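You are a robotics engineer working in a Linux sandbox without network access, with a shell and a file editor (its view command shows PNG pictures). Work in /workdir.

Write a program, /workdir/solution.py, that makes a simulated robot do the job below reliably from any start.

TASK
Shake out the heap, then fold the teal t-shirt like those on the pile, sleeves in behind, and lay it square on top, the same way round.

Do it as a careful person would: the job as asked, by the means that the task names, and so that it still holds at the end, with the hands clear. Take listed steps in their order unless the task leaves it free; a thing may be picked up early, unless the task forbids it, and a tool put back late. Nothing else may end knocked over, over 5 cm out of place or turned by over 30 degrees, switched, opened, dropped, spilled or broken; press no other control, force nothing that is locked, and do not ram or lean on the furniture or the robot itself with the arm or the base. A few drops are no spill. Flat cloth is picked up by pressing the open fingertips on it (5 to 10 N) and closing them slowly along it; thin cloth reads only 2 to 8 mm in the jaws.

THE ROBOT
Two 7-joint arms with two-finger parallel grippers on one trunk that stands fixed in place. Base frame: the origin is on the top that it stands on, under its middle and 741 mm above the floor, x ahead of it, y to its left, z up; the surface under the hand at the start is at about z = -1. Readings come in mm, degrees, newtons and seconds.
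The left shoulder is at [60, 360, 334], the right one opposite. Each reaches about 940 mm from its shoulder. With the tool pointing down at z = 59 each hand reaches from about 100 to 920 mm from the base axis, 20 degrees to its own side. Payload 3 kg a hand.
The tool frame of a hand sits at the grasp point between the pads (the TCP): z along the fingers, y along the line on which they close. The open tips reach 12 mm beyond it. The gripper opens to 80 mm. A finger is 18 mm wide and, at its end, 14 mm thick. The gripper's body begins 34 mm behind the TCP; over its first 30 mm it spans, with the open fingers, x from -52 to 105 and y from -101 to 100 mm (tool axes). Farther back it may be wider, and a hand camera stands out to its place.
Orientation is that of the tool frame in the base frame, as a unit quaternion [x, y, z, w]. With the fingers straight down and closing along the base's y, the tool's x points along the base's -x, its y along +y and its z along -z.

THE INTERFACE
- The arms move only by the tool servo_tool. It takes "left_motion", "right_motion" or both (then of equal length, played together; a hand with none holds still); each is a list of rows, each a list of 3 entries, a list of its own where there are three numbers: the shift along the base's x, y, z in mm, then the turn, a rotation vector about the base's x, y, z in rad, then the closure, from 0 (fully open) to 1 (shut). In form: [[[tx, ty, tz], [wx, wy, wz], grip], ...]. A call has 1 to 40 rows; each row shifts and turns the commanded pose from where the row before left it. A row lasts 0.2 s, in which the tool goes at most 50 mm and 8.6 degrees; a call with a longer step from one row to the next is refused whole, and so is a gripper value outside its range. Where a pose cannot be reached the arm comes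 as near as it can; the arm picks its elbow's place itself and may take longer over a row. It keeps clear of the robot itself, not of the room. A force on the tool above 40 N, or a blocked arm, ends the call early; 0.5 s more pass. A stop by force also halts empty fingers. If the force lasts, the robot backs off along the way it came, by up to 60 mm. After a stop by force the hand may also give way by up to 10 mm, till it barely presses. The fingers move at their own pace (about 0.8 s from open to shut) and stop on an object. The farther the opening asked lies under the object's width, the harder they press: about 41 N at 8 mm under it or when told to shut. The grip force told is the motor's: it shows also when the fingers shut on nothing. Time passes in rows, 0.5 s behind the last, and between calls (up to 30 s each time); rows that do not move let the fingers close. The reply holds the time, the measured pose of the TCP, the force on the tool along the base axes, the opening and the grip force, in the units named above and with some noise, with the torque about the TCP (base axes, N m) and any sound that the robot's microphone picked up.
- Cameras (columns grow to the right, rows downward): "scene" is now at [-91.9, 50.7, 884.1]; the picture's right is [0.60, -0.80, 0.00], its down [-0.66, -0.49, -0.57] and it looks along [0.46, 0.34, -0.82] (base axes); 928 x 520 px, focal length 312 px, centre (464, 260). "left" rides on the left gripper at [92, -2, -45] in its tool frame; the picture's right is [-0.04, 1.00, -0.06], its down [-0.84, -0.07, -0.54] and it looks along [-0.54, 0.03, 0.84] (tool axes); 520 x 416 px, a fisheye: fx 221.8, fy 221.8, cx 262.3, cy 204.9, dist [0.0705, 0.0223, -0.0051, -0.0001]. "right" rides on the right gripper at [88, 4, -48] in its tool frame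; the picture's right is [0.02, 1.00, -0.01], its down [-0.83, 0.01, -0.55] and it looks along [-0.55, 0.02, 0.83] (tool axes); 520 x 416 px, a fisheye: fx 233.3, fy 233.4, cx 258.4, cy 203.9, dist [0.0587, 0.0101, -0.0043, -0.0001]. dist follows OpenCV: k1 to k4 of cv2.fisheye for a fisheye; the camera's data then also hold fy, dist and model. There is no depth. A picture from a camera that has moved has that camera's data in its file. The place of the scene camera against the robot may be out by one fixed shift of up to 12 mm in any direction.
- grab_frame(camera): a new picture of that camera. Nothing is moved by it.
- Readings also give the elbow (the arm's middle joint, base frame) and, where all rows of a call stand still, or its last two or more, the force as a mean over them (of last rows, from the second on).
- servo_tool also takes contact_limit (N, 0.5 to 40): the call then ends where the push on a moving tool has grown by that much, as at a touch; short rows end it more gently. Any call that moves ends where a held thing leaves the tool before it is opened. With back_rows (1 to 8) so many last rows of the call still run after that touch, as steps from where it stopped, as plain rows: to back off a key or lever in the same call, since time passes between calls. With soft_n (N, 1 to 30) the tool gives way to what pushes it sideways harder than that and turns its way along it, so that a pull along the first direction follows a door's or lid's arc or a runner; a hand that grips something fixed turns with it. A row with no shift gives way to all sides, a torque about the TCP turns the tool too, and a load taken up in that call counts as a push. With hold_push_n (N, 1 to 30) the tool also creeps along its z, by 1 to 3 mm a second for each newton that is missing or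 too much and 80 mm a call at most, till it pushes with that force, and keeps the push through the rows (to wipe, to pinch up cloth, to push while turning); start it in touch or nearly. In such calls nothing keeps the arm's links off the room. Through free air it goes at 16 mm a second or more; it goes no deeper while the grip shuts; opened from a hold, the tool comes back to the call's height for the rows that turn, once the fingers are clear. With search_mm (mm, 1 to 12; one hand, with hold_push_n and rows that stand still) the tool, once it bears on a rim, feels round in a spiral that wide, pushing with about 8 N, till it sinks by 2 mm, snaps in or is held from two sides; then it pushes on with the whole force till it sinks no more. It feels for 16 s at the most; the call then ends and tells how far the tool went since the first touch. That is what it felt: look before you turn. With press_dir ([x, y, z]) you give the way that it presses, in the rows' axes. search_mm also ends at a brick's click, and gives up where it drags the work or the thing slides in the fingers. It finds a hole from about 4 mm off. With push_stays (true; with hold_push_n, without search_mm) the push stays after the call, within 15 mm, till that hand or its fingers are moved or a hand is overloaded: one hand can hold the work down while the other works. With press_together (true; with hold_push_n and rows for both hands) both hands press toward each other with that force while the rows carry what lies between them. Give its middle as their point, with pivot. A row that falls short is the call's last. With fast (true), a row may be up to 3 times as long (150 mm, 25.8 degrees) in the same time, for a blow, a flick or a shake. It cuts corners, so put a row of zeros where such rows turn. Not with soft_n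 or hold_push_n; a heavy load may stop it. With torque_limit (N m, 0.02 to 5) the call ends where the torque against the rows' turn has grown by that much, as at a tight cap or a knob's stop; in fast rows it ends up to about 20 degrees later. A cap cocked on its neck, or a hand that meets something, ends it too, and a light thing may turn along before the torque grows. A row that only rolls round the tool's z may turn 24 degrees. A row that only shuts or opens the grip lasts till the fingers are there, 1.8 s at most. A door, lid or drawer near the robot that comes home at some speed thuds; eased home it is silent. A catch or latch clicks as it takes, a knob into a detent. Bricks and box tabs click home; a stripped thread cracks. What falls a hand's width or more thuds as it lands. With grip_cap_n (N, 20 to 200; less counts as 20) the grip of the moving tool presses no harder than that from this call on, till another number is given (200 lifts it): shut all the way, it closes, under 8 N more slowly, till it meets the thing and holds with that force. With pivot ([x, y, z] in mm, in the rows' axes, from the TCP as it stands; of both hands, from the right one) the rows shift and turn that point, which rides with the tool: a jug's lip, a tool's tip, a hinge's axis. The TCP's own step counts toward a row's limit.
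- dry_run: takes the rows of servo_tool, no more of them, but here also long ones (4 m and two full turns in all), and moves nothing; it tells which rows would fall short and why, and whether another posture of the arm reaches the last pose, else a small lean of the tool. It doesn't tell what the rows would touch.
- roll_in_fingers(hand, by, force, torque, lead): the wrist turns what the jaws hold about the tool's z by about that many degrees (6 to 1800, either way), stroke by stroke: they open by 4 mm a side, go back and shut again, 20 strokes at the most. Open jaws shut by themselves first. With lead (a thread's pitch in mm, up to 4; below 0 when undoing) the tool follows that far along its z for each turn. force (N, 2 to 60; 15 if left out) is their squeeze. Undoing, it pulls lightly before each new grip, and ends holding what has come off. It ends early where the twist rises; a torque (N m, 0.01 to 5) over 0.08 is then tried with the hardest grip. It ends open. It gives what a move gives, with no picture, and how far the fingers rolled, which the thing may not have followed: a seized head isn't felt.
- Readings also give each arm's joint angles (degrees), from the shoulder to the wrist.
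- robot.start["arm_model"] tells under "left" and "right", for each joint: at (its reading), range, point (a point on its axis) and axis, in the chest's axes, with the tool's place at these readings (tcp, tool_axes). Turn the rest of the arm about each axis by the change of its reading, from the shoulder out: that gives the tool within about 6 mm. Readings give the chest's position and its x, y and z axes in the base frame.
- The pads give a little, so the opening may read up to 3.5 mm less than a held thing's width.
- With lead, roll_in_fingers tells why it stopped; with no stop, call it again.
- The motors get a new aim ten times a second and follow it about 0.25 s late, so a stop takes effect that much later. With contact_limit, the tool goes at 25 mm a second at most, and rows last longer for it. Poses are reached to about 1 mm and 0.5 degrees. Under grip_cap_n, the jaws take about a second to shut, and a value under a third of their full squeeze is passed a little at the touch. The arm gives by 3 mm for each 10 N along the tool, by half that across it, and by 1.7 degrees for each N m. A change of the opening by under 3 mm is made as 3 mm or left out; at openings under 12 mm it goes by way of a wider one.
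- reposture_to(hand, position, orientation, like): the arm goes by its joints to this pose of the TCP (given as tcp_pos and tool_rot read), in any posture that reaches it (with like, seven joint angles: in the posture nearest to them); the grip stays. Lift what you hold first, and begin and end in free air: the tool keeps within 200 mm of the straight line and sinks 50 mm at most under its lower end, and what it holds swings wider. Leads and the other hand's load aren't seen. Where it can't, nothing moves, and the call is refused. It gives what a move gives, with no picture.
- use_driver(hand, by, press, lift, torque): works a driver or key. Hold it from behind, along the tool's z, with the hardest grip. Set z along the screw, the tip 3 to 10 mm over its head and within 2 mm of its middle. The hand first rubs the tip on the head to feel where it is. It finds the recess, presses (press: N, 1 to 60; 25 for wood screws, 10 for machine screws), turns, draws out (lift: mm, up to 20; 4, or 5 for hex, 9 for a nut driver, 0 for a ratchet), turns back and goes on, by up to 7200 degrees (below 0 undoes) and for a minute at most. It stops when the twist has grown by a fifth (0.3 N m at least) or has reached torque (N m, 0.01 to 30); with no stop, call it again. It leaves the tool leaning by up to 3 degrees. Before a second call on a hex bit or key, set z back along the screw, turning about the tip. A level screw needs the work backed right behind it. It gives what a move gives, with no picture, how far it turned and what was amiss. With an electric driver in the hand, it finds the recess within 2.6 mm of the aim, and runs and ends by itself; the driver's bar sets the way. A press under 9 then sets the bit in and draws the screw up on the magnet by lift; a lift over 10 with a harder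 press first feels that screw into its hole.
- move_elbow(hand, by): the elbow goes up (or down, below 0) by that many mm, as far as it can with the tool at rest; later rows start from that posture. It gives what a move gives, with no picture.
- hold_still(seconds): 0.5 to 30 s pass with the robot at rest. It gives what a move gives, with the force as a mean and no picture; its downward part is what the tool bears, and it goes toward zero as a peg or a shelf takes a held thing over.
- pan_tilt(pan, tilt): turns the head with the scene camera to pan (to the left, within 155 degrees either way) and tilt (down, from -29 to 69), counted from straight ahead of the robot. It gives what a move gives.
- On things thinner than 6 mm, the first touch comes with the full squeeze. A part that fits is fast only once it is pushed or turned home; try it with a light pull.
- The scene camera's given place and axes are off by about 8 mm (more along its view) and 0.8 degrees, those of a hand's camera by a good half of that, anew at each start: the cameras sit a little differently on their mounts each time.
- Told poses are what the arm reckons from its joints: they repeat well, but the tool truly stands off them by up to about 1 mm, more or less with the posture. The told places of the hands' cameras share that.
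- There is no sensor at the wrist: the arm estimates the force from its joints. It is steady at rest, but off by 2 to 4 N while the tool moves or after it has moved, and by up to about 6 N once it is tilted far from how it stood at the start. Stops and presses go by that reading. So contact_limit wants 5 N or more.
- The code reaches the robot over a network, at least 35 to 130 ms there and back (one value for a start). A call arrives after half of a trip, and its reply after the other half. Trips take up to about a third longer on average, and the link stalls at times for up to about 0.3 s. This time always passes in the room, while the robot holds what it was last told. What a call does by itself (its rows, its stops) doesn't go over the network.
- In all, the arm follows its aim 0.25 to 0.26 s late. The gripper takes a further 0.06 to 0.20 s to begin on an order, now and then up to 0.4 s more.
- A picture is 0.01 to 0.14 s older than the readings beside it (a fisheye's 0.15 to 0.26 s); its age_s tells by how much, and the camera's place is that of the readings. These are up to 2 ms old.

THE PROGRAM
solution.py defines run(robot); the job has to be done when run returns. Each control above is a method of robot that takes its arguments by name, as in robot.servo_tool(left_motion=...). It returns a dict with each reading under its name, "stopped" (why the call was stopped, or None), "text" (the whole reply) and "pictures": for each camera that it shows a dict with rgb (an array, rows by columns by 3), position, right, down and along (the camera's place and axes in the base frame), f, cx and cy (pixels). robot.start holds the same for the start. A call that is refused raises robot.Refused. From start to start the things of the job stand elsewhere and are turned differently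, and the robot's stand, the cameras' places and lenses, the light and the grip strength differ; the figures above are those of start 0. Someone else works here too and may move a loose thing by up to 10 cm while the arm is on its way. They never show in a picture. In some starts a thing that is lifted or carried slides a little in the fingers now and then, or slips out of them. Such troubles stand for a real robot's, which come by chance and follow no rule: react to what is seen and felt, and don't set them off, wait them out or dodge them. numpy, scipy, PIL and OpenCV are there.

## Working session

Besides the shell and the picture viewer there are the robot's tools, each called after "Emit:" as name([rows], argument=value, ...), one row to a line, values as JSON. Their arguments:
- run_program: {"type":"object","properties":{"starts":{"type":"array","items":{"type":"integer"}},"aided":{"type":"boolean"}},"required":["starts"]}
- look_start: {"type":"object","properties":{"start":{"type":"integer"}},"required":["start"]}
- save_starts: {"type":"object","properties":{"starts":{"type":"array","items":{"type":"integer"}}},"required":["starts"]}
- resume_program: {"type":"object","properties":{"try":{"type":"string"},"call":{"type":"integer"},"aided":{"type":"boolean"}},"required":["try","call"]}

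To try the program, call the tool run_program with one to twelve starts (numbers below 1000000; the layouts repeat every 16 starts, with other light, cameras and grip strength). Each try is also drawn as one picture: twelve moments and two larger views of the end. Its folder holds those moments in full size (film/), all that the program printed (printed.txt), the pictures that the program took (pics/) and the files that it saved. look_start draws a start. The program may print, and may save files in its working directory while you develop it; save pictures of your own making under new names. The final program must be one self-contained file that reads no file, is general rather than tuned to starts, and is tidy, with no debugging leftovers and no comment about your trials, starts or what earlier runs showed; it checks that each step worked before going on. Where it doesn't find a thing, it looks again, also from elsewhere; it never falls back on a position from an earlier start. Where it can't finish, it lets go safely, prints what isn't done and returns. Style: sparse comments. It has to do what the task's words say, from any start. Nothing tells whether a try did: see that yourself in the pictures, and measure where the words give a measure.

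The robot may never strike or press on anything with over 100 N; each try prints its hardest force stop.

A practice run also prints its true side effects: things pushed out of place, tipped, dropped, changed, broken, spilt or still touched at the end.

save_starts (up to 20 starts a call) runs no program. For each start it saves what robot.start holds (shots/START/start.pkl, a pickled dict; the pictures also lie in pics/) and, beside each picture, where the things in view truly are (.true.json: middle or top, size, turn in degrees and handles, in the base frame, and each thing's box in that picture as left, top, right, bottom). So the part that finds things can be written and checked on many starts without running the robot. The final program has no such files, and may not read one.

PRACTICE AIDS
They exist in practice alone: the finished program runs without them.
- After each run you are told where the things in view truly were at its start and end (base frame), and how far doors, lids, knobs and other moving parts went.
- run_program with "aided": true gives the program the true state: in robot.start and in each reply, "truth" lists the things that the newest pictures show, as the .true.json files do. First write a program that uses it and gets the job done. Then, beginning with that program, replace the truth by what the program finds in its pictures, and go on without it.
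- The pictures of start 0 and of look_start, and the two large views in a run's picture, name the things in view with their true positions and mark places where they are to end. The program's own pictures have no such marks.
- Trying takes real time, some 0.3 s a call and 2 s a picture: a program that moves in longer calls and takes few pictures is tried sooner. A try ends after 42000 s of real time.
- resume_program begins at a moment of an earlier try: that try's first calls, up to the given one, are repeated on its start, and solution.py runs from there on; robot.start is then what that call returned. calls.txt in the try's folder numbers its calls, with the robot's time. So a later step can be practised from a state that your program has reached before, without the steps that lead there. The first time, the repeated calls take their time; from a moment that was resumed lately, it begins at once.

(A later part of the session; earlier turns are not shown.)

```bash
cd /workdir && cat src/a_vision.py
```

```text
"""Shake out a teal t-shirt, fold it like those on the pile and lay it on top."""
import re
from contextlib import suppress
from itertools import permutations

import cv2
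import numpy as np
from scipy import ndimage
from scipy.spatial.transform import Rotation as Rot
import sys; sys.path.insert(0, "/workdir/dev"); import dbg  # DBG
def note(*a): open("log.txt", "a").write(" ".join(str(np.round(x, 1).tolist()) if isinstance(x, (np.ndarray, float, np.floating)) else str(x) for x in a) + "\n")  # DBG

HANDS = ("left", "right")
SHOULDER = {"left": np.array([60.0, 360.0]), "right": np.array([60.0, -360.0])}
RES = 1.5  # mm to a pixel in plan views
PRINT = 120.0  # diameter of the print on the chest


class Setback(Exception):
    """A step did not work out and may be tried again."""


class Rumpled(Setback):
    """The shirt has to be spread out anew."""


def unit(degrees):
    return np.array([np.cos(np.radians(degrees)), np.sin(np.radians(degrees))])


def heading(v):
    return np.degrees(np.arctan2(v[..., 1], v[..., 0]))


def wrap(degrees, period=360):
    return (degrees + period / 2) % period - period / 2


def length(v):
    return np.linalg.norm(v, axis=-1)


class Frame:
    """Plane coordinates: along a heading, and to the left of it."""

    def __init__(self, origin, angle):
        self.origin, self.angle = np.array(origin, float), float(angle)
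        self.axes = np.array([unit(angle), unit(angle + 90)])

    def world(self, along, across):
        return self.origin + np.stack([along, across], -1) @ self.axes

    def local(self, xy):
        return (xy - self.origin) @ self.axes.T


# ---------------------------------------------------------------- seeing

def project(pic, points):
    d = points - np.array(pic["position"])
    x, y, z = (d @ np.array(pic[k]) for k in ("right", "down", "along"))
    r = np.hypot(x, y) + 1e-9
    t = np.arctan2(r, z)
    if pic.get("model") == "fisheye":
        off = t * (1 + sum(k * t ** (2 * i + 2) for i, k in enumerate(pic["dist"])))
    else:
        off = np.tan(t)
    off = np.where(t < 1.15, off, 20) / r
    return pic["cx"] + pic["f"] * off * x, pic["cy"] + pic.get("fy", pic["f"]) * off * y


def tints(rgb):
    """How strongly green to blue the pixels are, how blue, and which are pink."""
    r, g, b = cv2.GaussianBlur(rgb.astype(np.float32), (0, 0), 1).transpose(2, 0, 1)
    top = np.maximum(g, b)
    hue = (b - g) / np.maximum(top - r, 4)
    cool = (top - r) / (top + 4) * ((hue > -1.6) & (hue < 0.6))
    return cool, hue, (r > 1.25 * g + 8) & (b > 1.12 * g + 6)


def teal_band(rgb):
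    """The shirt is the bluer of the picture's two cool colours; the other is the mat."""
    cool, hue, _ = tints(rgb)
    keep = ndimage.binary_erosion(cool > 0.24, iterations=3) & (rgb[..., 1] > 25)
    if keep.sum() < 500:
        raise Setback("the camera shows neither mat nor shirt")
    order = np.argsort(hue[keep])
    hue, cool = hue[keep][order], cool[keep][order]
    n = np.arange(1, len(hue))
    k = np.argmax(np.cumsum(hue - hue.mean())[:-1] ** 2 / (n * (len(hue) - n))) + 1
    mat, shirt = np.median(hue[:k]), np.median(hue[k:])
    return mat + max(0.58 * (shirt - mat), 0.09), shirt + 0.3, 0.5 * np.median(cool[k:])


def disc(mm):
    n = 2 * int(mm / RES / 2) + 1
    return cv2.getStructuringElement(cv2.MORPH_ELLIPSE, (n, n))


def opened(mask, mm):
    return cv2.morphologyEx(mask.astype(np.uint8), cv2.MORPH_OPEN, disc(mm)) > 0


def closed(mask, mm):
    return cv2.morphologyEx(mask.astype(np.uint8), cv2.MORPH_CLOSE, disc(mm)) > 0


def blobs(mask, least):
    """Connected parts of at least that many square mm, the largest first."""
    labels, _ = ndimage.label(mask)
    areas = np.bincount(labels.ravel())[1:] * RES ** 2
    return [labels == i + 1 for i in np.argsort(-areas) if areas[i] >= least]


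class Plan:
    """A picture laid out on a level plane, with the cloth marked."""

    def __init__(self, pic, z, centre, half):
        steps = np.arange(-half, half, RES)
        self.xy = np.stack(np.meshgrid(steps + centre[0], steps + centre[1], indexing="ij"), -1)
        u, v = project(pic, np.dstack([self.xy, np.full(self.xy.shape[:2], z)]))
        rgb = np.ascontiguousarray(pic["rgb"])
        self.rgb = cv2.remap(rgb, u.astype(np.float32), v.astype(np.float32), cv2.INTER_CUBIC)
        cool, hue, pink = tints(self.rgb)
        low, high, strong = teal_band(rgb)
        self.mat = (cool > 0.15) & (hue <= low)
        self.teal = opened((cool > strong) & (hue > low) & (hue < high), 4)
        self.pink = opened(pink, 10)
        cloth = np.any([self.pink] + blobs(self.teal, 300), 0)
        for patch in blobs(self.pink, 800):
            around = ndimage.distance_transform_edt(~patch) * RES < 60
            cloth |= closed(cloth, 100) & around & ~self.mat
        parts = blobs(ndimage.binary_fill_holes(closed(cloth, 7)), 6000)
        self.cloths = [p for p in parts if self.teal[p].mean() > 0.35]

    def outline(self, mask):
        """The blob's edge, anticlockwise, with a point at each mm."""
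        rings, _ = cv2.findContours(mask.astype(np.uint8), cv2.RETR_EXTERNAL, cv2.CHAIN_APPROX_NONE)
        ring = max(rings, key=len)[:, 0]
        points = ndimage.gaussian_filter1d(self.xy[ring[:, 1], ring[:, 0]], 1.2, axis=0, mode="wrap")
        if cv2.contourArea(points.astype(np.float32), True) < 0:
            points = points[::-1]
        run = np.r_[0, np.cumsum(length(np.diff(points, axis=0)))]
        return np.stack([np.interp(np.arange(run[-1]), run, c) for c in points.T], -1)


def turning(outline, span):
    ahead, behind = np.roll(outline, -span, 0) - outline, outline - np.roll(outline, span, 0)
    return wrap(heading(ahead) - heading(behind)), heading(ahead - behind)


def corners(outline):
    """Convex corners as (place, inward heading, sharpness): cut corners are sharp, folds round."""
    near, _ = turning(outline, 9)
    wide, inward = turning(outline, 22)
    sharp = np.minimum(np.minimum(near - 0.5 * np.maximum(wide - near - 8, 0), wide - 15), 55)
    both = near + wide
    peaks = (both == ndimage.maximum_filter1d(both, 35, mode="wrap")) & (wide > 28)
    return [(outline[i], inward[i], sharp[i]) for i in np.flatnonzero(peaks)]


def depth_in(outline, points):
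    """How far the points lie inside the outline."""
    shape = outline.astype(np.float32)
    return np.array([cv2.pointPolygonTest(shape, tuple(map(float, p)), True) for p in points])


def straight_edge(points, facing, spread):
    """The outward heading and the offset of the line that most points lie on."""
    best = (0, facing, 0.0)
    for angle in np.arange(facing - spread, facing + spread + 0.1, 1.0):
        d = np.sort(points @ unit(angle))
        count = np.searchsorted(d, d + 7) - np.arange(len(d))
        if count.max() > best[0]:
            best = (count.max(), angle, d[count.argmax()] + 3.5)
    on = points[np.abs(points @ unit(best[1]) - best[2]) < 6]
    normal = np.linalg.svd(on - on.mean(0), full_matrices=False)[2][1]
    angle = facing + wrap(heading(normal) - facing, 180)
    return angle, on.mean(0) @ unit(angle)


def find_hem(outline):
    """A hem that lies free with the body straight behind it: its corners, anticlockwise, or None."""
    found, best = None, 0.86
    tips = [c[0] for c in corners(outline) if c[2] > 8]
    k = np.linspace(0, 1, 20)
    for a, b in permutations(tips, 2):
        width, frame = length(b - a), Frame(a, heading(b - a))
        along, deep = frame.local(outline).T
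        if not 255 < width < 360 or deep.max() < 230:
            continue
        rim = np.vstack([frame.world(width * k, 0 * k), frame.world(8 * k, 155 * k),
                         frame.world(width - 8 * k, 155 * k)])
        off = np.abs(depth_in(outline, rim))
        score = np.mean(off < 30) - off.mean() / 400 - abs(width - 315) / 600
        sides = [along[(np.abs(along - end) < 30) & (np.abs(deep - 22) < 12)] for end in (0, width)]
        edges = [deep[(np.abs(along - end) < 16) & (np.abs(deep) < 30)] for end in (26, width - 26)]
        if score > best and all(map(len, sides + edges)):
            found, best = [frame.world(np.median(s), np.median(e)) for s, e in zip(sides, edges)], score
    return found


def find_neck(local):
    """The middle of the collar ahead, and whether it lies flat: two points with a notch between."""
    along, across = local.T
    points = np.array([local[np.argmax(np.where(np.abs(across - 52 * s) < 40, along, -np.inf))] for s in (1, -1)])
    tip, middle = points[:, 0].min(), points[:, 1].mean()
    notch, collar = (along[(along > tip - 60) & (np.abs(across - middle) < half)] for half in (12, 62))
    if not len(notch):
        raise Rumpled("the collar was not seen")
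    skew, apart = np.abs(points[0] - points[1])
    return np.array([collar.mean(), middle]), skew < 20 and 62 < apart < 118 and notch.mean() < tip - 2


def box_of(outline, angle):
    """A frame at the middle of a folded shirt, its collar ahead, with its length and width."""
    middle = outline.mean(0)
    edges = []
    for turn in (90, 180, 270):
        facing = angle + turn
        side = outline[(outline - middle) @ unit(facing) > 30]
        edges.append(straight_edge(side, facing, 15)[0] - turn)
    frame = Frame(middle, np.mean(edges))
    along, across = frame.local(outline).T
    left, right = (np.median(across[(np.abs(along) < 60) & (across * s > 0)]) for s in (1, -1))
    fold = np.median(along[(np.abs(across) < 55) & (along < 0)])
    collar = np.mean(along[(np.abs(across) < 62) & (along > 0)])
    return Frame(frame.world((fold + collar) / 2, (left + right) / 2), frame.angle), collar - fold, left - right


def find_pile(plan):
    """The square teal thing with a whole print; the collar is at the end away from the print."""
    for mask in plan.cloths:
        outline = plan.outline(mask)
        middle, sides, angle = cv2.minAreaRect(outline.astype(np.float32))
        if not 130 < min(sides) <= max(sides) < 300 or mask.sum() * RES ** 2 < 0.82 * np.prod(sides):
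            continue
        if (plan.pink & mask).sum() * RES ** 2 < 1500:
            continue
        away = heading(middle - plan.xy[opened(mask & ~plan.teal, 20)].mean(0))
        angle += 90 * (sides[1] > sides[0])
        return box_of(outline, away + wrap(angle - away, 180))
    return None


def find_print(plan):
    """The middle of the round print that shows the most of itself, and how much that is."""
    art = opened(np.any(plan.cloths, 0) & ~plan.teal, 12).astype(np.float32)
    inner, outer = (cv2.filter2D(art - plan.teal, -1, disc(d).astype(np.float32)) for d in (PRINT, PRINT + 24))
    middle = plan.xy.reshape(-1, 2)[np.argmax(2 * inner - outer)]
    return middle, art[length(plan.xy - middle) < PRINT / 2].mean()


def level_of(pics, xy, heights):
    """The height at which two pictures agree best about the points."""
    def sample(pic, z):
        u, v = project(pic, np.c_[xy, np.full(len(xy), z)])
        seen = np.stack([ndimage.map_coordinates(pic["rgb"][..., c].astype(float), [v, u], order=1)
                         for c in range(3)])
        return (seen - seen.mean(1, keepdims=True)).ravel()
    return max(heights, key=lambda z: np.corrcoef(sample(pics[0], z), sample(pics[1], z))[0, 1])
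```

```bash
cd /workdir && cat src/b_arms.py
```

```text
# ---------------------------------------------------------------- moving

# Outermost points of gripper, camera and wrist, in the tool frame.
HULL = np.array([(x, y, z) for x in (-30, 30) for y in (-102, 102) for z in (-34, -95)]
                + [(105, y, -55) for y in (-25, 25)] + [(-52, 0, -40), (0, -40, 12), (0, 40, 12)]
                + [(*(48 * unit(a)), -270) for a in range(0, 360, 45)], float)


def tilt(degrees, toward):
    """The turn that swings downward fingers toward a heading."""
    return Rot.from_rotvec(np.r_[unit(toward - 90), 0] * np.radians(degrees))


def tool(yaw, pitch=0.0):
    """Fingers down with the camera behind the heading yaw; pitch lifts the camera."""
    return tilt(pitch, yaw + 180) * Rot.from_euler("z", yaw, degrees=True) * Rot.from_quat([0, 1, 0, 0])


def bearing(hand, xy):
    return heading(np.asarray(xy[:2]) - SHOULDER[hand])


def stretch(hand, pose):
    """How far the wrist is from the shoulder."""
    x, y, z = pose[1].inv().apply(np.r_[SHOULDER[hand], 334] - pose[0])
    return np.hypot(np.hypot(x, y) - 88, z + 210)


def least_lean(hand, xy, z):
    """How far the fingers must point back at their own base for the elbow to reach."""
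    leans = np.arange(-45.0, 75.0)
    c, s = unit(leans)
    out = length(xy - SHOULDER[hand]) + 210 * s - 88 * c
    tight = leans[np.hypot(np.maximum(out, 0), z + 210 * c + 88 * s - 334) < 240]
    return tight.max() + 1 if len(tight) else -45.0


class Arms:
    """Moves the hands through poses (position, rotation, finger gap or None)."""

    def __init__(self, robot):
        self.robot, self.state = robot, robot.start
        self.asked = {h: robot.start[h + "_finger_gap"] for h in HANDS}

    def place(self, hand):
        return np.array(self.state[hand + "_tcp_pos"], float)

    def turn(self, hand):
        return Rot.from_quat(self.state[hand + "_tool_rot"])

    def gap(self, hand):
        return self.state[hand + "_finger_gap"]

    def holds(self, hand):
        return self.asked[hand] == 0 and 0.6 < self.gap(hand) < 35

    def shifted(self, hand, by=(0, 0, 0), gap=None):
        return self.place(hand) + by, self.turn(hand), gap

    def picture(self, camera):
        reply = self.robot.grab_frame(camera=camera)
        dbg.truth(reply)  # DBG
        return reply["pictures"][camera]

    def in_rows(self, ways, step):
        """One pose a row for each hand, in step with each other."""
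        last = {h: (self.place(h), self.turn(h), self.asked[h]) for h in ways}
        rows = []
        for poses in zip(*ways.values()):
            legs = {h: (p - last[h][0], (r * last[h][1].inv()).as_rotvec(), last[h][2] if g is None else g)
                    for h, (p, r, g) in zip(ways, poses)}
            n = max(int(max(length(d) / step, length(w) / 0.14)) + 1 for d, w, _ in legs.values())
            for _ in range(n):
                last = {h: (last[h][0] + d / n, Rot.from_rotvec(w / n) * last[h][1], g)
                        for h, (d, w, g) in legs.items()}
                rows.append(last)
        return rows

    def go(self, ways, step=45.0, **options):
        """Returns whether a touch ended the move; raises where it was cut short otherwise."""
        carrying = [h for h, way in ways.items() if self.holds(h) and not any(g for _, _, g in way)]
        rows = self.in_rows(ways, step)
        while rows:
            batch, motion = rows[:40], {}
            for h in ways:
                poses = [self.shifted(h)] + [row[h] for row in batch]
                motion[h + "_motion"] = [
                    [(b[0] - a[0]).tolist(), (b[1] * a[1].inv()).as_rotvec().tolist(),
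                     float(np.clip(1 - b[2] / 80, 0, 1))] for a, b in zip(poses, poses[1:])]
            self.state = self.robot.servo_tool(**motion, **options)
            stopped = self.state["stopped"]
            number = re.search(r"row (\d+)", stopped or "")
            done = int(np.clip(int(number[1]), 1, len(batch))) if number else len(batch)
            self.asked.update({h: batch[done - 1][h][2] for h in ways})
            dbg.moved(self, ways, stopped)  # DBG
            if not all(self.holds(h) for h in carrying):
                raise Setback("the cloth slipped out of the fingers")
            if stopped and "left the tool" not in stopped:
                if "contact_limit" in options and "blocked" not in stopped:
                    return True
                raise Setback(stopped)
            if not stopped and any(length(self.place(h) - batch[-1][h][0]) > 14 for h in ways):
                note(self.state["text"][:300])  # DBG
                raise Setback("an arm fell short of its pose")
            rest = rows[done:] or (rows[-1:] if stopped else [])
            rows = self.in_rows({h: [row[h] for row in rest] for h in ways}, step + 1)
        return False

    def straighten(self, hand):
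        """Brings a drifted elbow back over the line from the shoulder to the hand."""
        joints = self.state[hand + "_joint angles"]
        if abs(joints[2]) < 20 and abs(joints[4]) < 50:
            return
        sign = -1 if hand == "left" else 1
        out = bearing(hand, self.place(hand))
        yaw = heading(-self.turn(hand).apply([1, 0, 0]))
        like = [sign * out, 0, 0, joints[3], 0, 55, sign * wrap(out - yaw)]
        try:
            self.state = self.robot.reposture_to(hand=hand, position=self.place(hand).tolist(), like=like,
                                                 orientation=self.turn(hand).as_quat().tolist())
        except self.robot.Refused:
            pass
        note("straighten", hand, joints, self.state[hand + "_joint angles"])  # DBG
```

```bash
cd /workdir && cat src/c_job.py; cat dev/vars.json; cat dev/rep.py; cat dev/build.sh
```

```text
# ---------------------------------------------------------------- the job

LEDGE = 122.0  # bare table between the mat and the wall
SHIRT_LENGTH = 405.0  # hem to collar
JAWS = 44.0  # opening for a pinch


class Job:
    def __init__(self, robot):
        self.robot, self.arms = robot, Arms(robot)
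        self.table = 0.0
        self.wall = None
        self.tried = []

    # ---- poses and looks

    def pose(self, hand, xy, height, yaw, pitch=0.0, gap=None):
        xy, out = np.asarray(xy, float), bearing(hand, xy)
        extra = least_lean(hand, xy, height) - pitch * np.cos(np.radians(yaw - out))
        return np.r_[xy, self.table + height], tilt(max(extra, 0), out + 180) * tool(yaw, pitch), gap

    def room(self, pose):
        """How far the hand stays from the wall."""
        if self.wall is None:
            return np.inf
        return -self.wall.local((pose[0] + pose[1].apply(HULL))[:, :2])[:, 0].max()

    def route(self, hand, goal):
        """Poses to a goal in the air, curving round the arm's own base."""
        start = self.arms.shifted(hand)
        a, b = (bearing(hand, p[0]) for p in (start, goal))
        spin = lambda angle: Rot.from_euler("z", angle, degrees=True)
        base = np.r_[SHOULDER[hand], 0]
        (p, r), (q, s) = ((spin(-t).apply(e[0] - base), spin(-t) * e[1]) for t, e in ((a, start), (b, goal)))
        mid = -45 if hand == "left" else 45  # middle of the wrist's range
        u, v = (mid + wrap(heading(e.apply([0, 1, 0])) - 90 - mid) for e in (r, s))
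        r, s = spin(-u) * r, spin(-v) * s
        way = []
        for k in np.linspace(0, 1, 7)[1:]:
            swing = spin(a + k * (b - a))
            lean = Rot.from_rotvec(k * (s * r.inv()).as_rotvec()) * r
            way.append((base + swing.apply(p + k * (q - p)), swing * spin(u + k * (v - u)) * lean, goal[2]))
        return way

    def travel(self, **goals):
        goals = {h: g for h, g in goals.items()
                 if length(g[0] - self.arms.place(h)) > 5 or (g[1] * self.arms.turn(h).inv()).magnitude() > 0.05}
        if goals:
            self.arms.go({h: self.route(h, g) for h, g in goals.items()})

    def rest(self, hand):
        out = 12 if hand == "left" else 8
        return self.pose(hand, SHOULDER[hand] + 300 * unit(out), 330, out)

    def park(self, *hands):
        self.travel(**{h: self.rest(h) for h in hands})
        for hand in hands:
            self.arms.straighten(hand)

    def look(self, hand, xy, height, yaw=0.0, pitch=22.0):
        """A picture with that hand's camera over a place."""
        turn = tool(yaw, pitch)
        tcp = np.r_[xy, height] - turn.apply([90, 0, -46])
        pose = self.pose(hand, tcp[:2], tcp[2], yaw, pitch, 80)
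        if self.room(pose) < 25:
            pose[0][:2] -= (25 - self.room(pose)) * self.wall.axes[0]
        self.travel(**{hand: pose})
        self.arms.straighten(hand)
        return self.arms.picture(hand)

    def overview(self, height=4.0):
        self.park("left")
        return Plan(self.look("right", np.array([350.0, 50.0]), 430), self.table + height, (400, 100), 560)

    def shirt_in(self, plan, near, within):
        for mask in plan.cloths:
            if length(plan.xy[mask].mean(0) - near) < within:
                return mask
        raise Rumpled("the shirt is not where it was")

    def survey(self):
        """Finds the mat, its height and the wall behind it."""
        self.robot.pan_tilt(pan=6, tilt=52)
        self.park("left")
        pic = self.look("right", np.array([350.0, 50.0]), 430)
        plan = Plan(pic, self.table, (400, 100), 560)
        clear = ndimage.distance_transform_edt(closed(plan.mat, 20)) * RES
        spot = plan.xy.reshape(-1, 2)[np.argmax(np.minimum(clear, 150) - 0.1 * length(plan.xy - (380, 0)))]
        self.feel_table(spot)
        plan = Plan(pic, self.table, (400, 100), 560)
        mats = blobs(closed(opened(plan.mat | plan.teal, 10), 20), 100000)
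        if not mats:
            raise Setback("the mat was not found")
        rim = plan.outline(mats[0])
        angle, offset = straight_edge(rim[(rim[:, 0] > 380) & (np.abs(rim[:, 1] - 80) < 330)], 0, 25)
        self.wall = Frame((offset + LEDGE) * unit(angle), angle)
        self.mat = cv2.convexHull(rim.astype(np.float32))
        note("survey", self.table, "wall", angle, offset)  # DBG
        dbg.show("survey", plan, [self.wall.world(-LEDGE, y) for y in range(-300, 400, 50)])  # DBG

    def choose_place(self, plan):
        """A work place between the arms, clear of what else lies on the mat."""
        inside = (plan.xy[..., 0] > 260) & (plan.xy[..., 1] < 0) & (self.wall.local(plan.xy)[..., 0] < -LEDGE - 20)
        free = closed(opened(np.any([plan.mat, plan.teal] + plan.cloths, 0), 10), 20)
        things = plan.xy[opened(inside & ~free, 25)]
        self.work = Frame((500, np.clip(things[:, 1].max(initial=-400) + 240, 35, 130)), 0.4 * self.wall.angle)
        note("work", self.work.origin)  # DBG

    def feel_table(self, xy):
        yaw = bearing("right", xy)
        self.arms.go({"right": [self.pose("right", xy, h, yaw, gap=JAWS) for h in (150, 31)]})
        if not self.arms.go({"right": [self.pose("right", xy, -14, yaw)]}, step=1.2, contact_limit=7):
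            raise Setback("the table was not felt")
        self.table = self.arms.place("right")[2] - 12
        self.arms.go({"right": [self.pose("right", xy, 160, yaw)]})

    def over_pile(self, shift=0.0):
        yaw = bearing("left", self.pile.origin)
        return self.look("left", self.pile.origin + shift * unit(yaw - 90), 330, yaw, 28)

    def pile_level(self):
        """A picture from above the pile, and its height from a second one."""
        pics = [self.over_pile(110), self.over_pile()]
        along, across = np.mgrid[-80:30:3, -55:55:3].reshape(2, -1)
        return pics[1], level_of(pics, self.pile.world(along, across), self.table + np.arange(10, 150.0)) - self.table

    def measure_pile(self):
        for out in (90, 65, 120, 40):
            xy = SHOULDER["left"] + 270 * unit(out)
            found = find_pile(Plan(self.look("left", xy, 400, out, 28), self.table + 25, xy, 400))
            if found:
                self.pile = found[0]
                pic, self.pile_top = self.pile_level()
                if self.locate_pile(pic):
                    return
        raise Setback("the pile was not found")

    def locate_pile(self, pic):
        plan = Plan(pic, self.table + self.pile_top - 12, self.pile.origin, 260)
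        found = find_pile(plan)
        if found:
            self.pile, self.long, self.wide = found
            self.side = np.sign(self.pile.local(SHOULDER["left"])[1])
            self.art = self.pile.local(find_print(Plan(pic, self.table + self.pile_top, self.pile.origin, 200))[0])
            note("pile", self.art, self.pile.origin, self.pile.angle, self.long, self.wide, self.pile_top)  # DBG
        dbg.show("pile", plan)  # DBG
        return found is not None

    def find_shirt(self):
        """The shirt's outline, seen from straight above, or None."""
        def others(plan):
            middles = [plan.xy[mask].mean(0) for mask in plan.cloths]
            return [m for m in middles if length(m - self.pile.origin) > 130 and self.wall.local(m)[0] < 0]

        plan = self.overview()
        self.choose_place(plan)
        middles = others(plan)
        if not middles or length(middles[0] - (350, 50)) > 110:
            self.park("right")
            for xy in middles[:1] + [SHOULDER["left"] + 330 * unit(a) for a in (0, -50, 45)]:
                for _ in range(3):
                    pic = self.look("left", xy, 330, np.clip(bearing("left", xy), -30, 60), 16)
                    plan = Plan(pic, self.table + 4, xy, 420)
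                    middles = others(plan)
                    if not middles or length(middles[0] - xy) < 45:
                        break
                    xy = middles[0]
                if middles:
                    break
            else:
                return None
        dbg.show("shirt", plan)  # DBG
        return plan.outline(self.shirt_in(plan, middles[0], 1))

    # ---- taking hold

    def grip_pose(self, hand, xy, wanted, layers=1):
        """The pose nearest to a wanted yaw in which both fingertips just bear on the cloth."""
        out, need = bearing(hand, xy), least_lean(hand, xy, 15)
        options = []
        for yaw in wanted + np.arange(-180, 180, 5):
            off = abs(wrap(yaw - out))
            least = need / max(np.cos(np.radians(off)), 0.05)
            for pitch in (max(least, 0), -22):
                c, s = unit(abs(pitch))
                pose = (np.r_[xy, self.table + 12 * c + 9 * s + 1 + 2 * layers], tool(yaw, pitch), JAWS)
                if off <= 100 and least <= pitch <= 40 and self.room(pose) > 10 and stretch(hand, pose) < 712:
                    options.append((abs(wrap(yaw - wanted)) + 0.5 * abs(pitch) + 3 * max(pitch - 22, 0), pose))
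        if not options:
            raise Setback("the cloth lies where no hand can take it")
        return min(options, key=lambda option: option[0])[1]

    def pinch(self, grips, above=70.0):
        """grips: hand -> (pose, heading into the cloth or None). The inner finger stays put."""
        self.travel(**{h: self.hover(h, pose, above) for h, (pose, _) in grips.items()})
        for depth in (0.0, 2.0, 3.5):
            ways = {}
            for hand, ((p, turn, gap), inward) in grips.items():
                axis = np.r_[turn.apply([0, 1, 0])[:2], 0]
                slide = axis * (0 if inward is None else np.round(axis[:2] @ unit(inward))) * (gap / 2 - 2)
                low = p - (0, 0, depth)
                ways[hand] = [(low + (0, 0, z), turn, gap) for z in (30, 12, 6, 2, 0)]
                ways[hand] += [(low + k * slide + (0, 0, 0.6 * k), turn, gap * (1 - k))
                               for k in (*np.linspace(0, 1, 7)[1:], 1)]
            self.arms.go(ways)
            grips = {h: g for h, g in grips.items() if not self.arms.holds(h)}
            if not grips:
                return
        raise Setback("the fingers closed on nothing")

    def hover(self, hand, pose, above):
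        p, turn, gap = pose
        out = bearing(hand, p)
        have = np.degrees(np.arcsin(-turn.apply([0, 0, 1])[:2] @ unit(out)))
        extra = max(least_lean(hand, p[:2], p[2] + above) - have, 0)
        return p + (0, 0, above), tilt(extra, out + 180) * turn, gap

    def rise(self, *hands, by=100.0):
        self.arms.go({h: [self.hover(h, self.arms.shifted(h), by)] for h in hands})

    def let_go(self):
        """Lets what is held down on the mat, opens the hands and lifts them clear."""
        arms = self.arms
        held = [h for h in HANDS if arms.holds(h)]
        with suppress(Setback, self.robot.Refused):
            if len(held) == 1 and (arms.place(held[0])[2] > 160 or depth_in(self.mat, [arms.place(held[0])[:2]]) < 0):
                self.trail(held[0], 480)
            elif held:
                arms.go({h: [self.hover(h, arms.shifted(h), min(60 - arms.place(h)[2], 0))] for h in held})
        for hand in HANDS:
            with suppress(Setback, self.robot.Refused):
                arms.go({hand: [arms.shifted(hand, gap=60)]})
                self.rise(hand, by=max(220 - arms.place(hand)[2], 0))

    # ---- spreading out

    def abreast(self, frame, half, *stops, yaw=0.0, gap=None):
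        """Ways for both hands side by side; stops are (along, height, pitch)."""
        return {h: [self.pose(h, frame.world(a, s * half), z, frame.angle - s * yaw, pitch, gap)
                    for a, z, pitch in stops] for h, s in zip(HANDS, (1, -1))}

    def span(self):
        return length((self.arms.place("left") - self.arms.place("right"))[:2]) / 2

    def farthest(self, frame, half, pitch):
        poses = self.abreast(frame, half, (0, 60, pitch))
        return min(self.room(way[0]) for way in poses.values()) - 14

    def nearest(self, frame, half, radius):
        along = np.arange(-350.0, 0)
        clear = [length(frame.world(along, s * half + 0 * along) - SHOULDER[h]) > radius for h, s in zip(HANDS, (1, -1))]
        return along[np.argmax(clear[0] & clear[1])]

    def hang(self, height, least, spread):
        """Lifts the cloth between the hands over the work place, draws it taut and shakes it."""
        arms = self.arms
        self.rise(*HANDS, by=170)
        arms.go(self.abreast(self.work, max(self.span(), least), (-110, height, 0)))
        for hand in HANDS:
            arms.straighten(hand)
        if spread:
            arms.go(self.abreast(self.work, 270, (-110, height, 0)), step=5, contact_limit=5)
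        half = self.span() - (5 if spread else 0)
        beats = [(-110, height + z, 0) for z in (0, 70, 70, 0, 0, 70, 70, 0, 0)]
        arms.go(self.abreast(self.work, half - 2, *beats), step=140, fast=True)
        return half

    def trail(self, hand, height):
        """Carries the held cloth at that height to the work place and draws it out across it."""
        self.rise(hand, by=height - self.arms.place(hand)[2])
        side = 1 if hand == "left" else -1
        stops = [(self.work.world(-130, 70 + side * across), min(z, height))
                 for across, z in ((130, height), (130, 330), (-110, 90), (-170, 35))]
        way = [self.pose(hand, xy, z, bearing(hand, xy)) for xy, z in stops]
        self.travel(**{hand: way[0]})
        self.arms.go({hand: way[1:]})

    def fetch(self, xy, floor=0.0):
        """Brings the shirt to the work place by one pinch; over the mat it may slide."""
        arms = self.arms
        hand = "left" if xy[1] > -60 else "right"
        self.park("right" if hand == "left" else "left")
        p, turn, gap = self.hover(hand, self.grip_pose(hand, xy, bearing(hand, xy)), floor)
        self.travel(**{hand: self.hover(hand, (p, turn, gap), 150)})
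        on_mat = depth_in(self.mat, [xy]) > 10
        if not on_mat:
            arms.go({hand: [(p + (0, 0, 70), turn, gap)]})
            arms.go({hand: [(p, turn, gap)]}, step=2, contact_limit=6)
            p = arms.place(hand)
        self.pinch({hand: ((p, turn, gap), None)}, above=30)
        self.trail(hand, 60 if on_mat and xy[1] > self.work.origin[1] + 150 else 480)
        arms.go({hand: [arms.shifted(hand, gap=46)]})
        self.rise(hand)

    def pick_corners(self, outline):
        """Two sharp corners far apart on the mat, and not the pair that was laid down last."""
        tips = [c for c in corners(outline) if depth_in(self.mat, [c[0] + 24 * unit(c[1])]) > -10]
        pairs = []
        for a, b in permutations(tips, 2):
            apart = a[0] - b[0]
            reach = [length(c[0] - SHOULDER[h]) for h, c in zip(HANDS, (a, b))]
            if length(apart) > 200 and apart[1] > 0 and 140 < min(reach) <= max(reach) < 850:
                again = all(any(length(c[0] - p) < 60 for p in self.tried) for c in (a, b))
                pairs.append((length(apart) + 2 * (a[2] + b[2]) - 300 * again, a, b))
        return dict(zip(HANDS, max(pairs, key=lambda pair: pair[0])[1:])) if pairs else None
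< truncated lines 308-390 >
...near, far)
        short = max(height + 10 - abs(last - start), 0)
        self.draw(half, [(start + 80 * way, height - 10), (last - 45 * way, 85 + short), (last, 24 + 1.2 * short)])
        self.arms.picture("scene")  # DBG
        fold = max(last - 135 + short / 2, -50) if way > 0 else -190
        self.draw(half, [(np.clip(fold + 95 * way, near, far), 190)])
        self.arms.go(self.abreast(self.work, half, (fold + 30 * way, 205, 0), yaw=85), step=35)
        frame = Frame(self.work.world(fold, 0), self.work.angle + 90 + 90 * way)
        necks, sleeves = [], []
        for hand, side in zip(HANDS, (-way, way)):
            plan = Plan(self.arms.picture(hand), self.table + 4, frame.world(150, 0), 330)
            dbg.show("collar", plan)  # DBG
            if not plan.cloths:
                raise Setback("the shirt was not seen")
            local = frame.local(plan.outline(plan.cloths[0]))
            along, across = frame.local(plan.xy[plan.pink]).T
            face_up = np.sum((along > 0) & (np.abs(across) < 80)) * RES ** 2 > 1000
            neck, flat = find_neck(local)
            necks.append(neck if flat and not face_up else None)
            sleeves.append(np.max(side * local[local[:, 0] > 40, 1], initial=0))
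        note("collar", fold, necks, np.array(sleeves))  # DBG
        necks = [n for n in necks if n is not None]
        if not necks:
            return fold, None, sleeves
        along, across = np.mean(necks, 0)
        return fold, fold - way * along, sleeves + across * np.array([way, -way])

    def fold_hem(self):
        """Spreads the shirt face down by its hem and brings the hem up to the collar."""
        hem, outline = self.free_hem()
        arms, work = self.arms, self.work
        left, right = sorted(hem, key=lambda c: -c[1])
        body = Frame((left + right) / 2, heading(hem[1] - hem[0]) + 90)
        across = heading(left - right)
        insets = [15 * body.axes[0] - 22 * s * unit(across) for s in (1, -1)]
        self.pinch({h: (self.grip_pose(h, c + inset, across - turn), heading(inset))
                    for h, c, inset, turn in zip(HANDS, (left, right), insets, (180, 0))})
        here, aside = work.local(body.origin)
        half, way, collar = max(self.span(), 134), 1, None
        if abs(wrap(body.angle - work.angle - 180)) < 30 and abs(aside) < 90:
            depth = min(body.local(outline)[np.abs(body.local(outline)[:, 1]) < 80, 0].max() - 35, 280)
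            foot = max(here + 8 - 0.85 * depth, self.nearest(work, half, 195))
            height = 300
            self.draw(half, [(here - 22, 40)], aside)
            self.draw(half, [(foot - 20, depth), (foot - 15, height)])
            fold, collar, sleeves = self.lay_out(half, foot - 20, height, 1)
            for _ in range(2):
                if collar is not None and sleeves[0] > 195 and sleeves[1] > 215:
                    break
                height = 335 if collar is None else 290
                start = max(fold - 110, -250)
                side = 0 if collar is None else (1 if sleeves[1] <= 215 else -1)
                self.draw(half, [(start, height)], -30 * side)
                self.draw(half, [(start + 15, height)], 90 * side)
                fold, collar, sleeves = self.lay_out(half, start, height, 1)
        if collar is None:
            half = self.hang(450, 125, False)
            way = -1 if self.print_shows(work, -110, 450) else 1
            first = self.nearest(work, half, 195) if way > 0 else min(self.farthest(work, half, -20), 100)
            self.draw(half, [(first, 450), (first, 410), (first + 40 * way, 370), (first + 80 * way, 320)])
            fold, collar, sleeves = self.lay_out(half, first + 80 * way, 320, way)
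            if collar is None:
                raise Setback("the collar did not lie flat")
        end = collar + way * (2 * self.long - SHIRT_LENGTH + 37)
        stops = [(end + way * min(a, way * (fold - end) + 30), z, 0)
                 for a, z in ((165, 170), (130, 155), (95, 135), (60, 105), (30, 70), (0, 28))]
        arms.go(self.abreast(work, half, *stops, yaw=85))
        arms.go({h: [arms.shifted(h, gap=36)] for h in HANDS})
        stops = [(end - way * a, z, 0) for a, z in ((20, 28), (40, 32), (40, 110))]
        arms.go(self.abreast(work, half, *stops, yaw=85))
        self.shirt = Frame(work.world(fold, 0), work.angle + 90 + 90 * way)

    def folded_outline(self, height):
        plan = self.overview(height)
        dbg.show({8: "halved", 10: "side", 12: "packet"}[height], plan)  # DBG
        return plan.outline(self.shirt_in(plan, self.shirt.world(100, 0), 200))

    def fold_first_side(self):
        """Measures the halved shirt and folds in the side that the pile has toward the arm."""
        outline, angle = self.folded_outline(8), self.shirt.angle
        back = outline[(outline - outline.mean(0)) @ unit(angle) < 0]
        facing, offset = straight_edge(back, angle + 180, 20)
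        frame = Frame(offset * unit(facing), facing - 180)
        along, across = frame.local(outline).T
        band = across[(along > 12) & (along < 35)]
        frame = Frame(frame.world(0, (band.min() + band.max()) / 2), frame.angle)
        neck, _ = find_neck(frame.local(outline))
        if abs(neck[0] - self.long) > 32 or np.ptp(band) < 290:
            note("halved", neck, np.ptp(band))  # DBG
            raise Rumpled("the shirt did not lie flat")
        self.shirt = Frame(frame.world(0, 0.67 * neck[1]), frame.angle)
        local = self.shirt.local(outline)
        cuff = local[np.argmax(local @ (0.3, self.side))]
        note("halved", frame.origin, frame.angle, "neck", neck, self.long, "body", np.ptp(band), cuff)  # DBG
        crease = self.wide / 2 - dbg.var("near", 13)
        self.lay_over(cuff, abs(cuff[1]) - 38 - 2 * crease, 32, dbg.var("up1", 0))

    def fold_second_side(self):
        """Lays the second cuff so near the first fold that one pinch holds both."""
        local = self.shirt.local(self.folded_outline(10))
        along, out = local[:, 0], self.side * local[:, 1]
        crease = np.median(out[(out > 0) & (along > 60) & (along < 160)])
        cuff = local[np.argmax(0.3 * along - out)]
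        note("crease", crease, cuff)  # DBG
        if not (50 < crease < 115 and 190 < abs(cuff[1]) < 280):
            raise Rumpled("the first side did not fold over")
        self.lay_over(cuff, crease - dbg.var("inside", 48), 36, dbg.var("up2", 14))

    def lay_over(self, cuff, beyond, height, climb):
        """Lays one side over by its cuff, which is let go that far beyond the middle."""
        arms, frame, side = self.arms, self.shirt, np.sign(cuff[1])
        inward = frame.angle - 90 * side
        hand = "left" if unit(inward)[1] < 0 else "right"
        square, skew = wrap(frame.angle, 180), 15 * side
        along = cuff[0] - 23
        self.park("right" if hand == "left" else "left")
        self.pinch({hand: (self.grip_pose(hand, frame.world(along, cuff[1] - 28 * side), square + skew), inward)})
        start = frame.local(arms.place(hand)[:2])
        end = np.array([along - 5, -side * beyond])
        arms.go({hand: [self.pose(hand, frame.world(*(start + k * (end - start))),
                                  16 + k * (height - 16) + 85 * np.sin(np.pi * k), square + skew * (1 - 1.8 * k))
                        for k in np.linspace(0.1, 1, 10)]})
        arms.go({hand: [arms.shifted(hand, gap=32)]})
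        sweep = np.r_[35 * unit(inward), climb]
        arms.go({hand: [arms.shifted(hand, by) for by in (sweep / 2, sweep, sweep + (0, 0, 90))]})

    # ---- stacking

    def on_pile(self, along, out, height, lean, gap=None):
        """A pose over the pile; out counts away from the arm, which the fingers lean toward."""
        xy = self.pile.world(along, -self.side * out)
        turn = tilt(lean, self.pile.angle + 90 * self.side) * tool(self.pile.angle)
        return np.r_[xy, self.table + self.pile_top + height], turn, gap

    def stack(self):
        """Takes the packet by one side, through the cuff, and turns it over onto the pile."""
        arms, side = self.arms, self.side
        frame, long, wide = box_of(self.folded_outline(12), self.shirt.angle)
        note("packet", frame.origin, frame.angle, long, wide)  # DBG
        if not (abs(long - self.long) < 35 and abs(wide - self.wide) < 42):
            raise Rumpled("the sides did not fold square")
        self.park("right")
        if not self.locate_pile(self.over_pile()):
            self.measure_pile()
        dbg.FRAME[:] = self.pile.origin, self.pile.angle  # DBG
        jaws = 70
        across = side * (wide / 2 + 4 - jaws / 2)
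        turn = tilt(8, frame.angle - 90 * side) * tool(frame.angle)
        at = lambda inward, z, gap=None: (np.r_[frame.world(0, across - side * inward), self.table + z], turn, gap)
        self.travel(left=self.hover("left", at(0, 20, jaws), 110))
        arms.go({"left": [at(0, z) for z in (60, 38, 32, 26, 22, 20)]
                 + [at(0, 20 + 3 * k, jaws * (1 - k)) for k in (*np.linspace(0, 1, 9)[1:], 1)]})
        if not arms.holds("left"):
            raise Setback("the fingers missed the folded shirt")
        arms.go({"left": [self.hover("left", at(*p), 0) for p in ((2, 50), (14, 85), (36, 120), (61, 145), (70, 280))]})
        self.lay_on_pile()

    def lay_on_pile(self):
        """Sets the hanging edge on the pile's near side and tips the held edge over to the far side."""
        def way(*stops):
            return {"left": [self.on_pile(dbg.var("skew", 0.07) * out - 2, out, z, lean) for out, z, lean in stops]}

        arms = self.arms
        self.travel(left=self.hover("left", self.on_pile(0, 90, 260, 0), 0))
        arms.go(way((4, 230, 35), (-26, 210, 45), (-56, 190, 55), (-81, 170, 60)))
        arms.state = self.robot.hold_still(seconds=0.8)
        arms.go(way((-81, 145, 60), (-81, 128, 60), (-68, 120, 60), (-46, 115, 60), (-21, 105, 58),
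                    (4, 88, 54), (19, 70, 50), (29, 55, 46), (34, 44, 42)))
        arms.go({"left": [arms.shifted("left", gap=48)]})
        arms.go(way((54, 48, 40), (84, 55, 40), (104, 110, 30)))

    def inspect(self):
        """How the top shirt's print lies off the pile's, how much of it shows, and the overhang."""
        pic, top = self.pile_level()
        if top < self.pile_top + 8:
            raise Rumpled("the shirt is not on the pile")
        middle, shown = find_print(Plan(pic, self.table + top, self.pile.origin, 200))
        plan = Plan(pic, self.table + self.pile_top + 5, self.pile.origin, 260)
        dbg.pile("top", self, plan)  # DBG
        local = self.pile.local(plan.outline(self.shirt_in(plan, self.pile.origin, 130)))
        overhang = np.max(np.abs(local) - (self.long / 2, self.wide / 2))
        along, across = self.pile.local(middle) - self.art
        note("print", along, -self.side * across, "shown", float(100 * shown), "over", overhang, "top", top - self.pile_top)  # DBG
        return along, -self.side * across, shown, overhang

    def draw_top(self, by):
        """Pinches the top layer and draws it that far away from the arm."""
        arms, start, way = self.arms, 30, np.sign(by)
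        lean = max(12, least_lean("left", self.pile.world(-15, -self.side * (start + min(by, 0))), 70) - 3)
        at = lambda out, z, gap=None: self.on_pile(-15, start + out, z, lean, gap)
        self.travel(left=self.hover("left", at(0, 28, JAWS), 70))
        arms.go({"left": [at(0, z) for z in (55, 40, 28)]
                 + [at(0, 28 + k, JAWS * (1 - k)) for k in (*np.linspace(0, 1, 6)[1:], 1)]})
        arms.go({"left": [at(k * by, z) for k, z in ((0.1, 42), (0.35, 50), (0.65, 48), (0.9, 40), (1, 34))]})
        arms.go({"left": [arms.shifted("left", gap=40)]})
        arms.go({"left": [self.hover("left", at(by + way * d, z), 0) for d, z in ((20, 36), (40, 40), (40, 90))]})

    def pat(self):
        """Pats the top shirt flat with the open fingers."""
        yaw = self.pile.angle - 90 * self.side
        way = []
        for out in (55, 0, -50):
            for along in (-40, 0, 40):
                xy = self.pile.world(along, -self.side * out)
                lean = max(least_lean("left", xy, self.pile_top + 62), 0) + 3
                if lean < 48:
                    way += [(np.r_[xy, self.table + self.pile_top + z], tool(yaw, lean), 80) for z in (62, 36, 26, 17, 17, 62)]
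        self.travel(left=self.hover("left", way[0], 50))
        self.arms.go({"left": way})
        self.rise("left")

    def square_up(self):
        out = self.inspect()[1]
        self.draw_top(np.clip(-0.55 * out, 8, 40))
        out = self.inspect()[1]
        if abs(out) > 17:
            self.draw_top(np.clip(-0.5 * out, -20, 25))

    def smooth(self):
        try:
            self.pat()
        except Setback:
            self.let_go()
        along, out, shown, overhang = self.inspect()
        if max(abs(along), abs(out), overhang) > 28 or shown < 0.7:
            if dbg.var("redo", 0) == 0: return note("BAD")  # DBG
            raise Rumpled("the shirt does not lie square on the pile")


def run(robot):
    job = Job(robot)
    steps = [(job.survey, "finding the mat"), (job.measure_pile, "finding the pile"),
             (job.fold_hem, "shaking out and halving the shirt"), (job.fold_first_side, "folding the first side"),
             (job.fold_second_side, "folding the second side"), (job.stack, "laying it on the pile"),
             (job.square_up, "squaring it"), (job.smooth, "smoothing it")]
    at, failed = 0, []
    while at < len(steps) and len(failed) < dbg.var("setbacks", 10):
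        try:
            steps[at][0]()
            at += 1
            if dbg.var("stop", 9) == at: return  # DBG
        except (Setback, robot.Refused) as trouble:
            note("SETBACK", trouble, __import__("traceback").format_exc())  # DBG
            print(f"Setback in {steps[at][1]}: {trouble}")
            job.let_go()
            failed.append(at)
            if isinstance(trouble, Rumpled) or failed[-3:] == [at] * 3:
                at = min(at, 2)
    if at < len(steps):
        print("Not done:", ", ".join(name for _, name in steps[at:]))
    else:
        print("The shirt lies folded on the pile.")
{"near":[80,88,80,88],"inside":[48,54,48,48],"jaws":[70,76,70,70],"up":[4,4,14,14],"shift":[4,8,4,8],"setbacks":[3]}
def rep(f, a, b):
    p='/workdir/src/'+{'a':'a_vision','b':'b_arms','c':'c_job'}[f]+'.py'; s=open(p).read()
    assert s.count(a)==1, (s.count(a), a[:70]); open(p,'w').write(s.replace(a,b))
def between(f, a, z, b):
    p='/workdir/src/'+{'a':'a_vision','b':'b_arms','c':'c_job'}[f]+'.py'; s=open(p).read()
    assert s.count(a)==1, (s.count(a), a[:70]); i=s.index(a); j=s.index(z,i+1) if z else len(s); open(p,'w').write(s[:i]+b+s[j:])
cd /workdir && cat src/a_vision.py src/b_arms.py src/c_job.py > solution.py && python3 -c "import ast;ast.parse(open('/workdir/solution.py').read())"
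```

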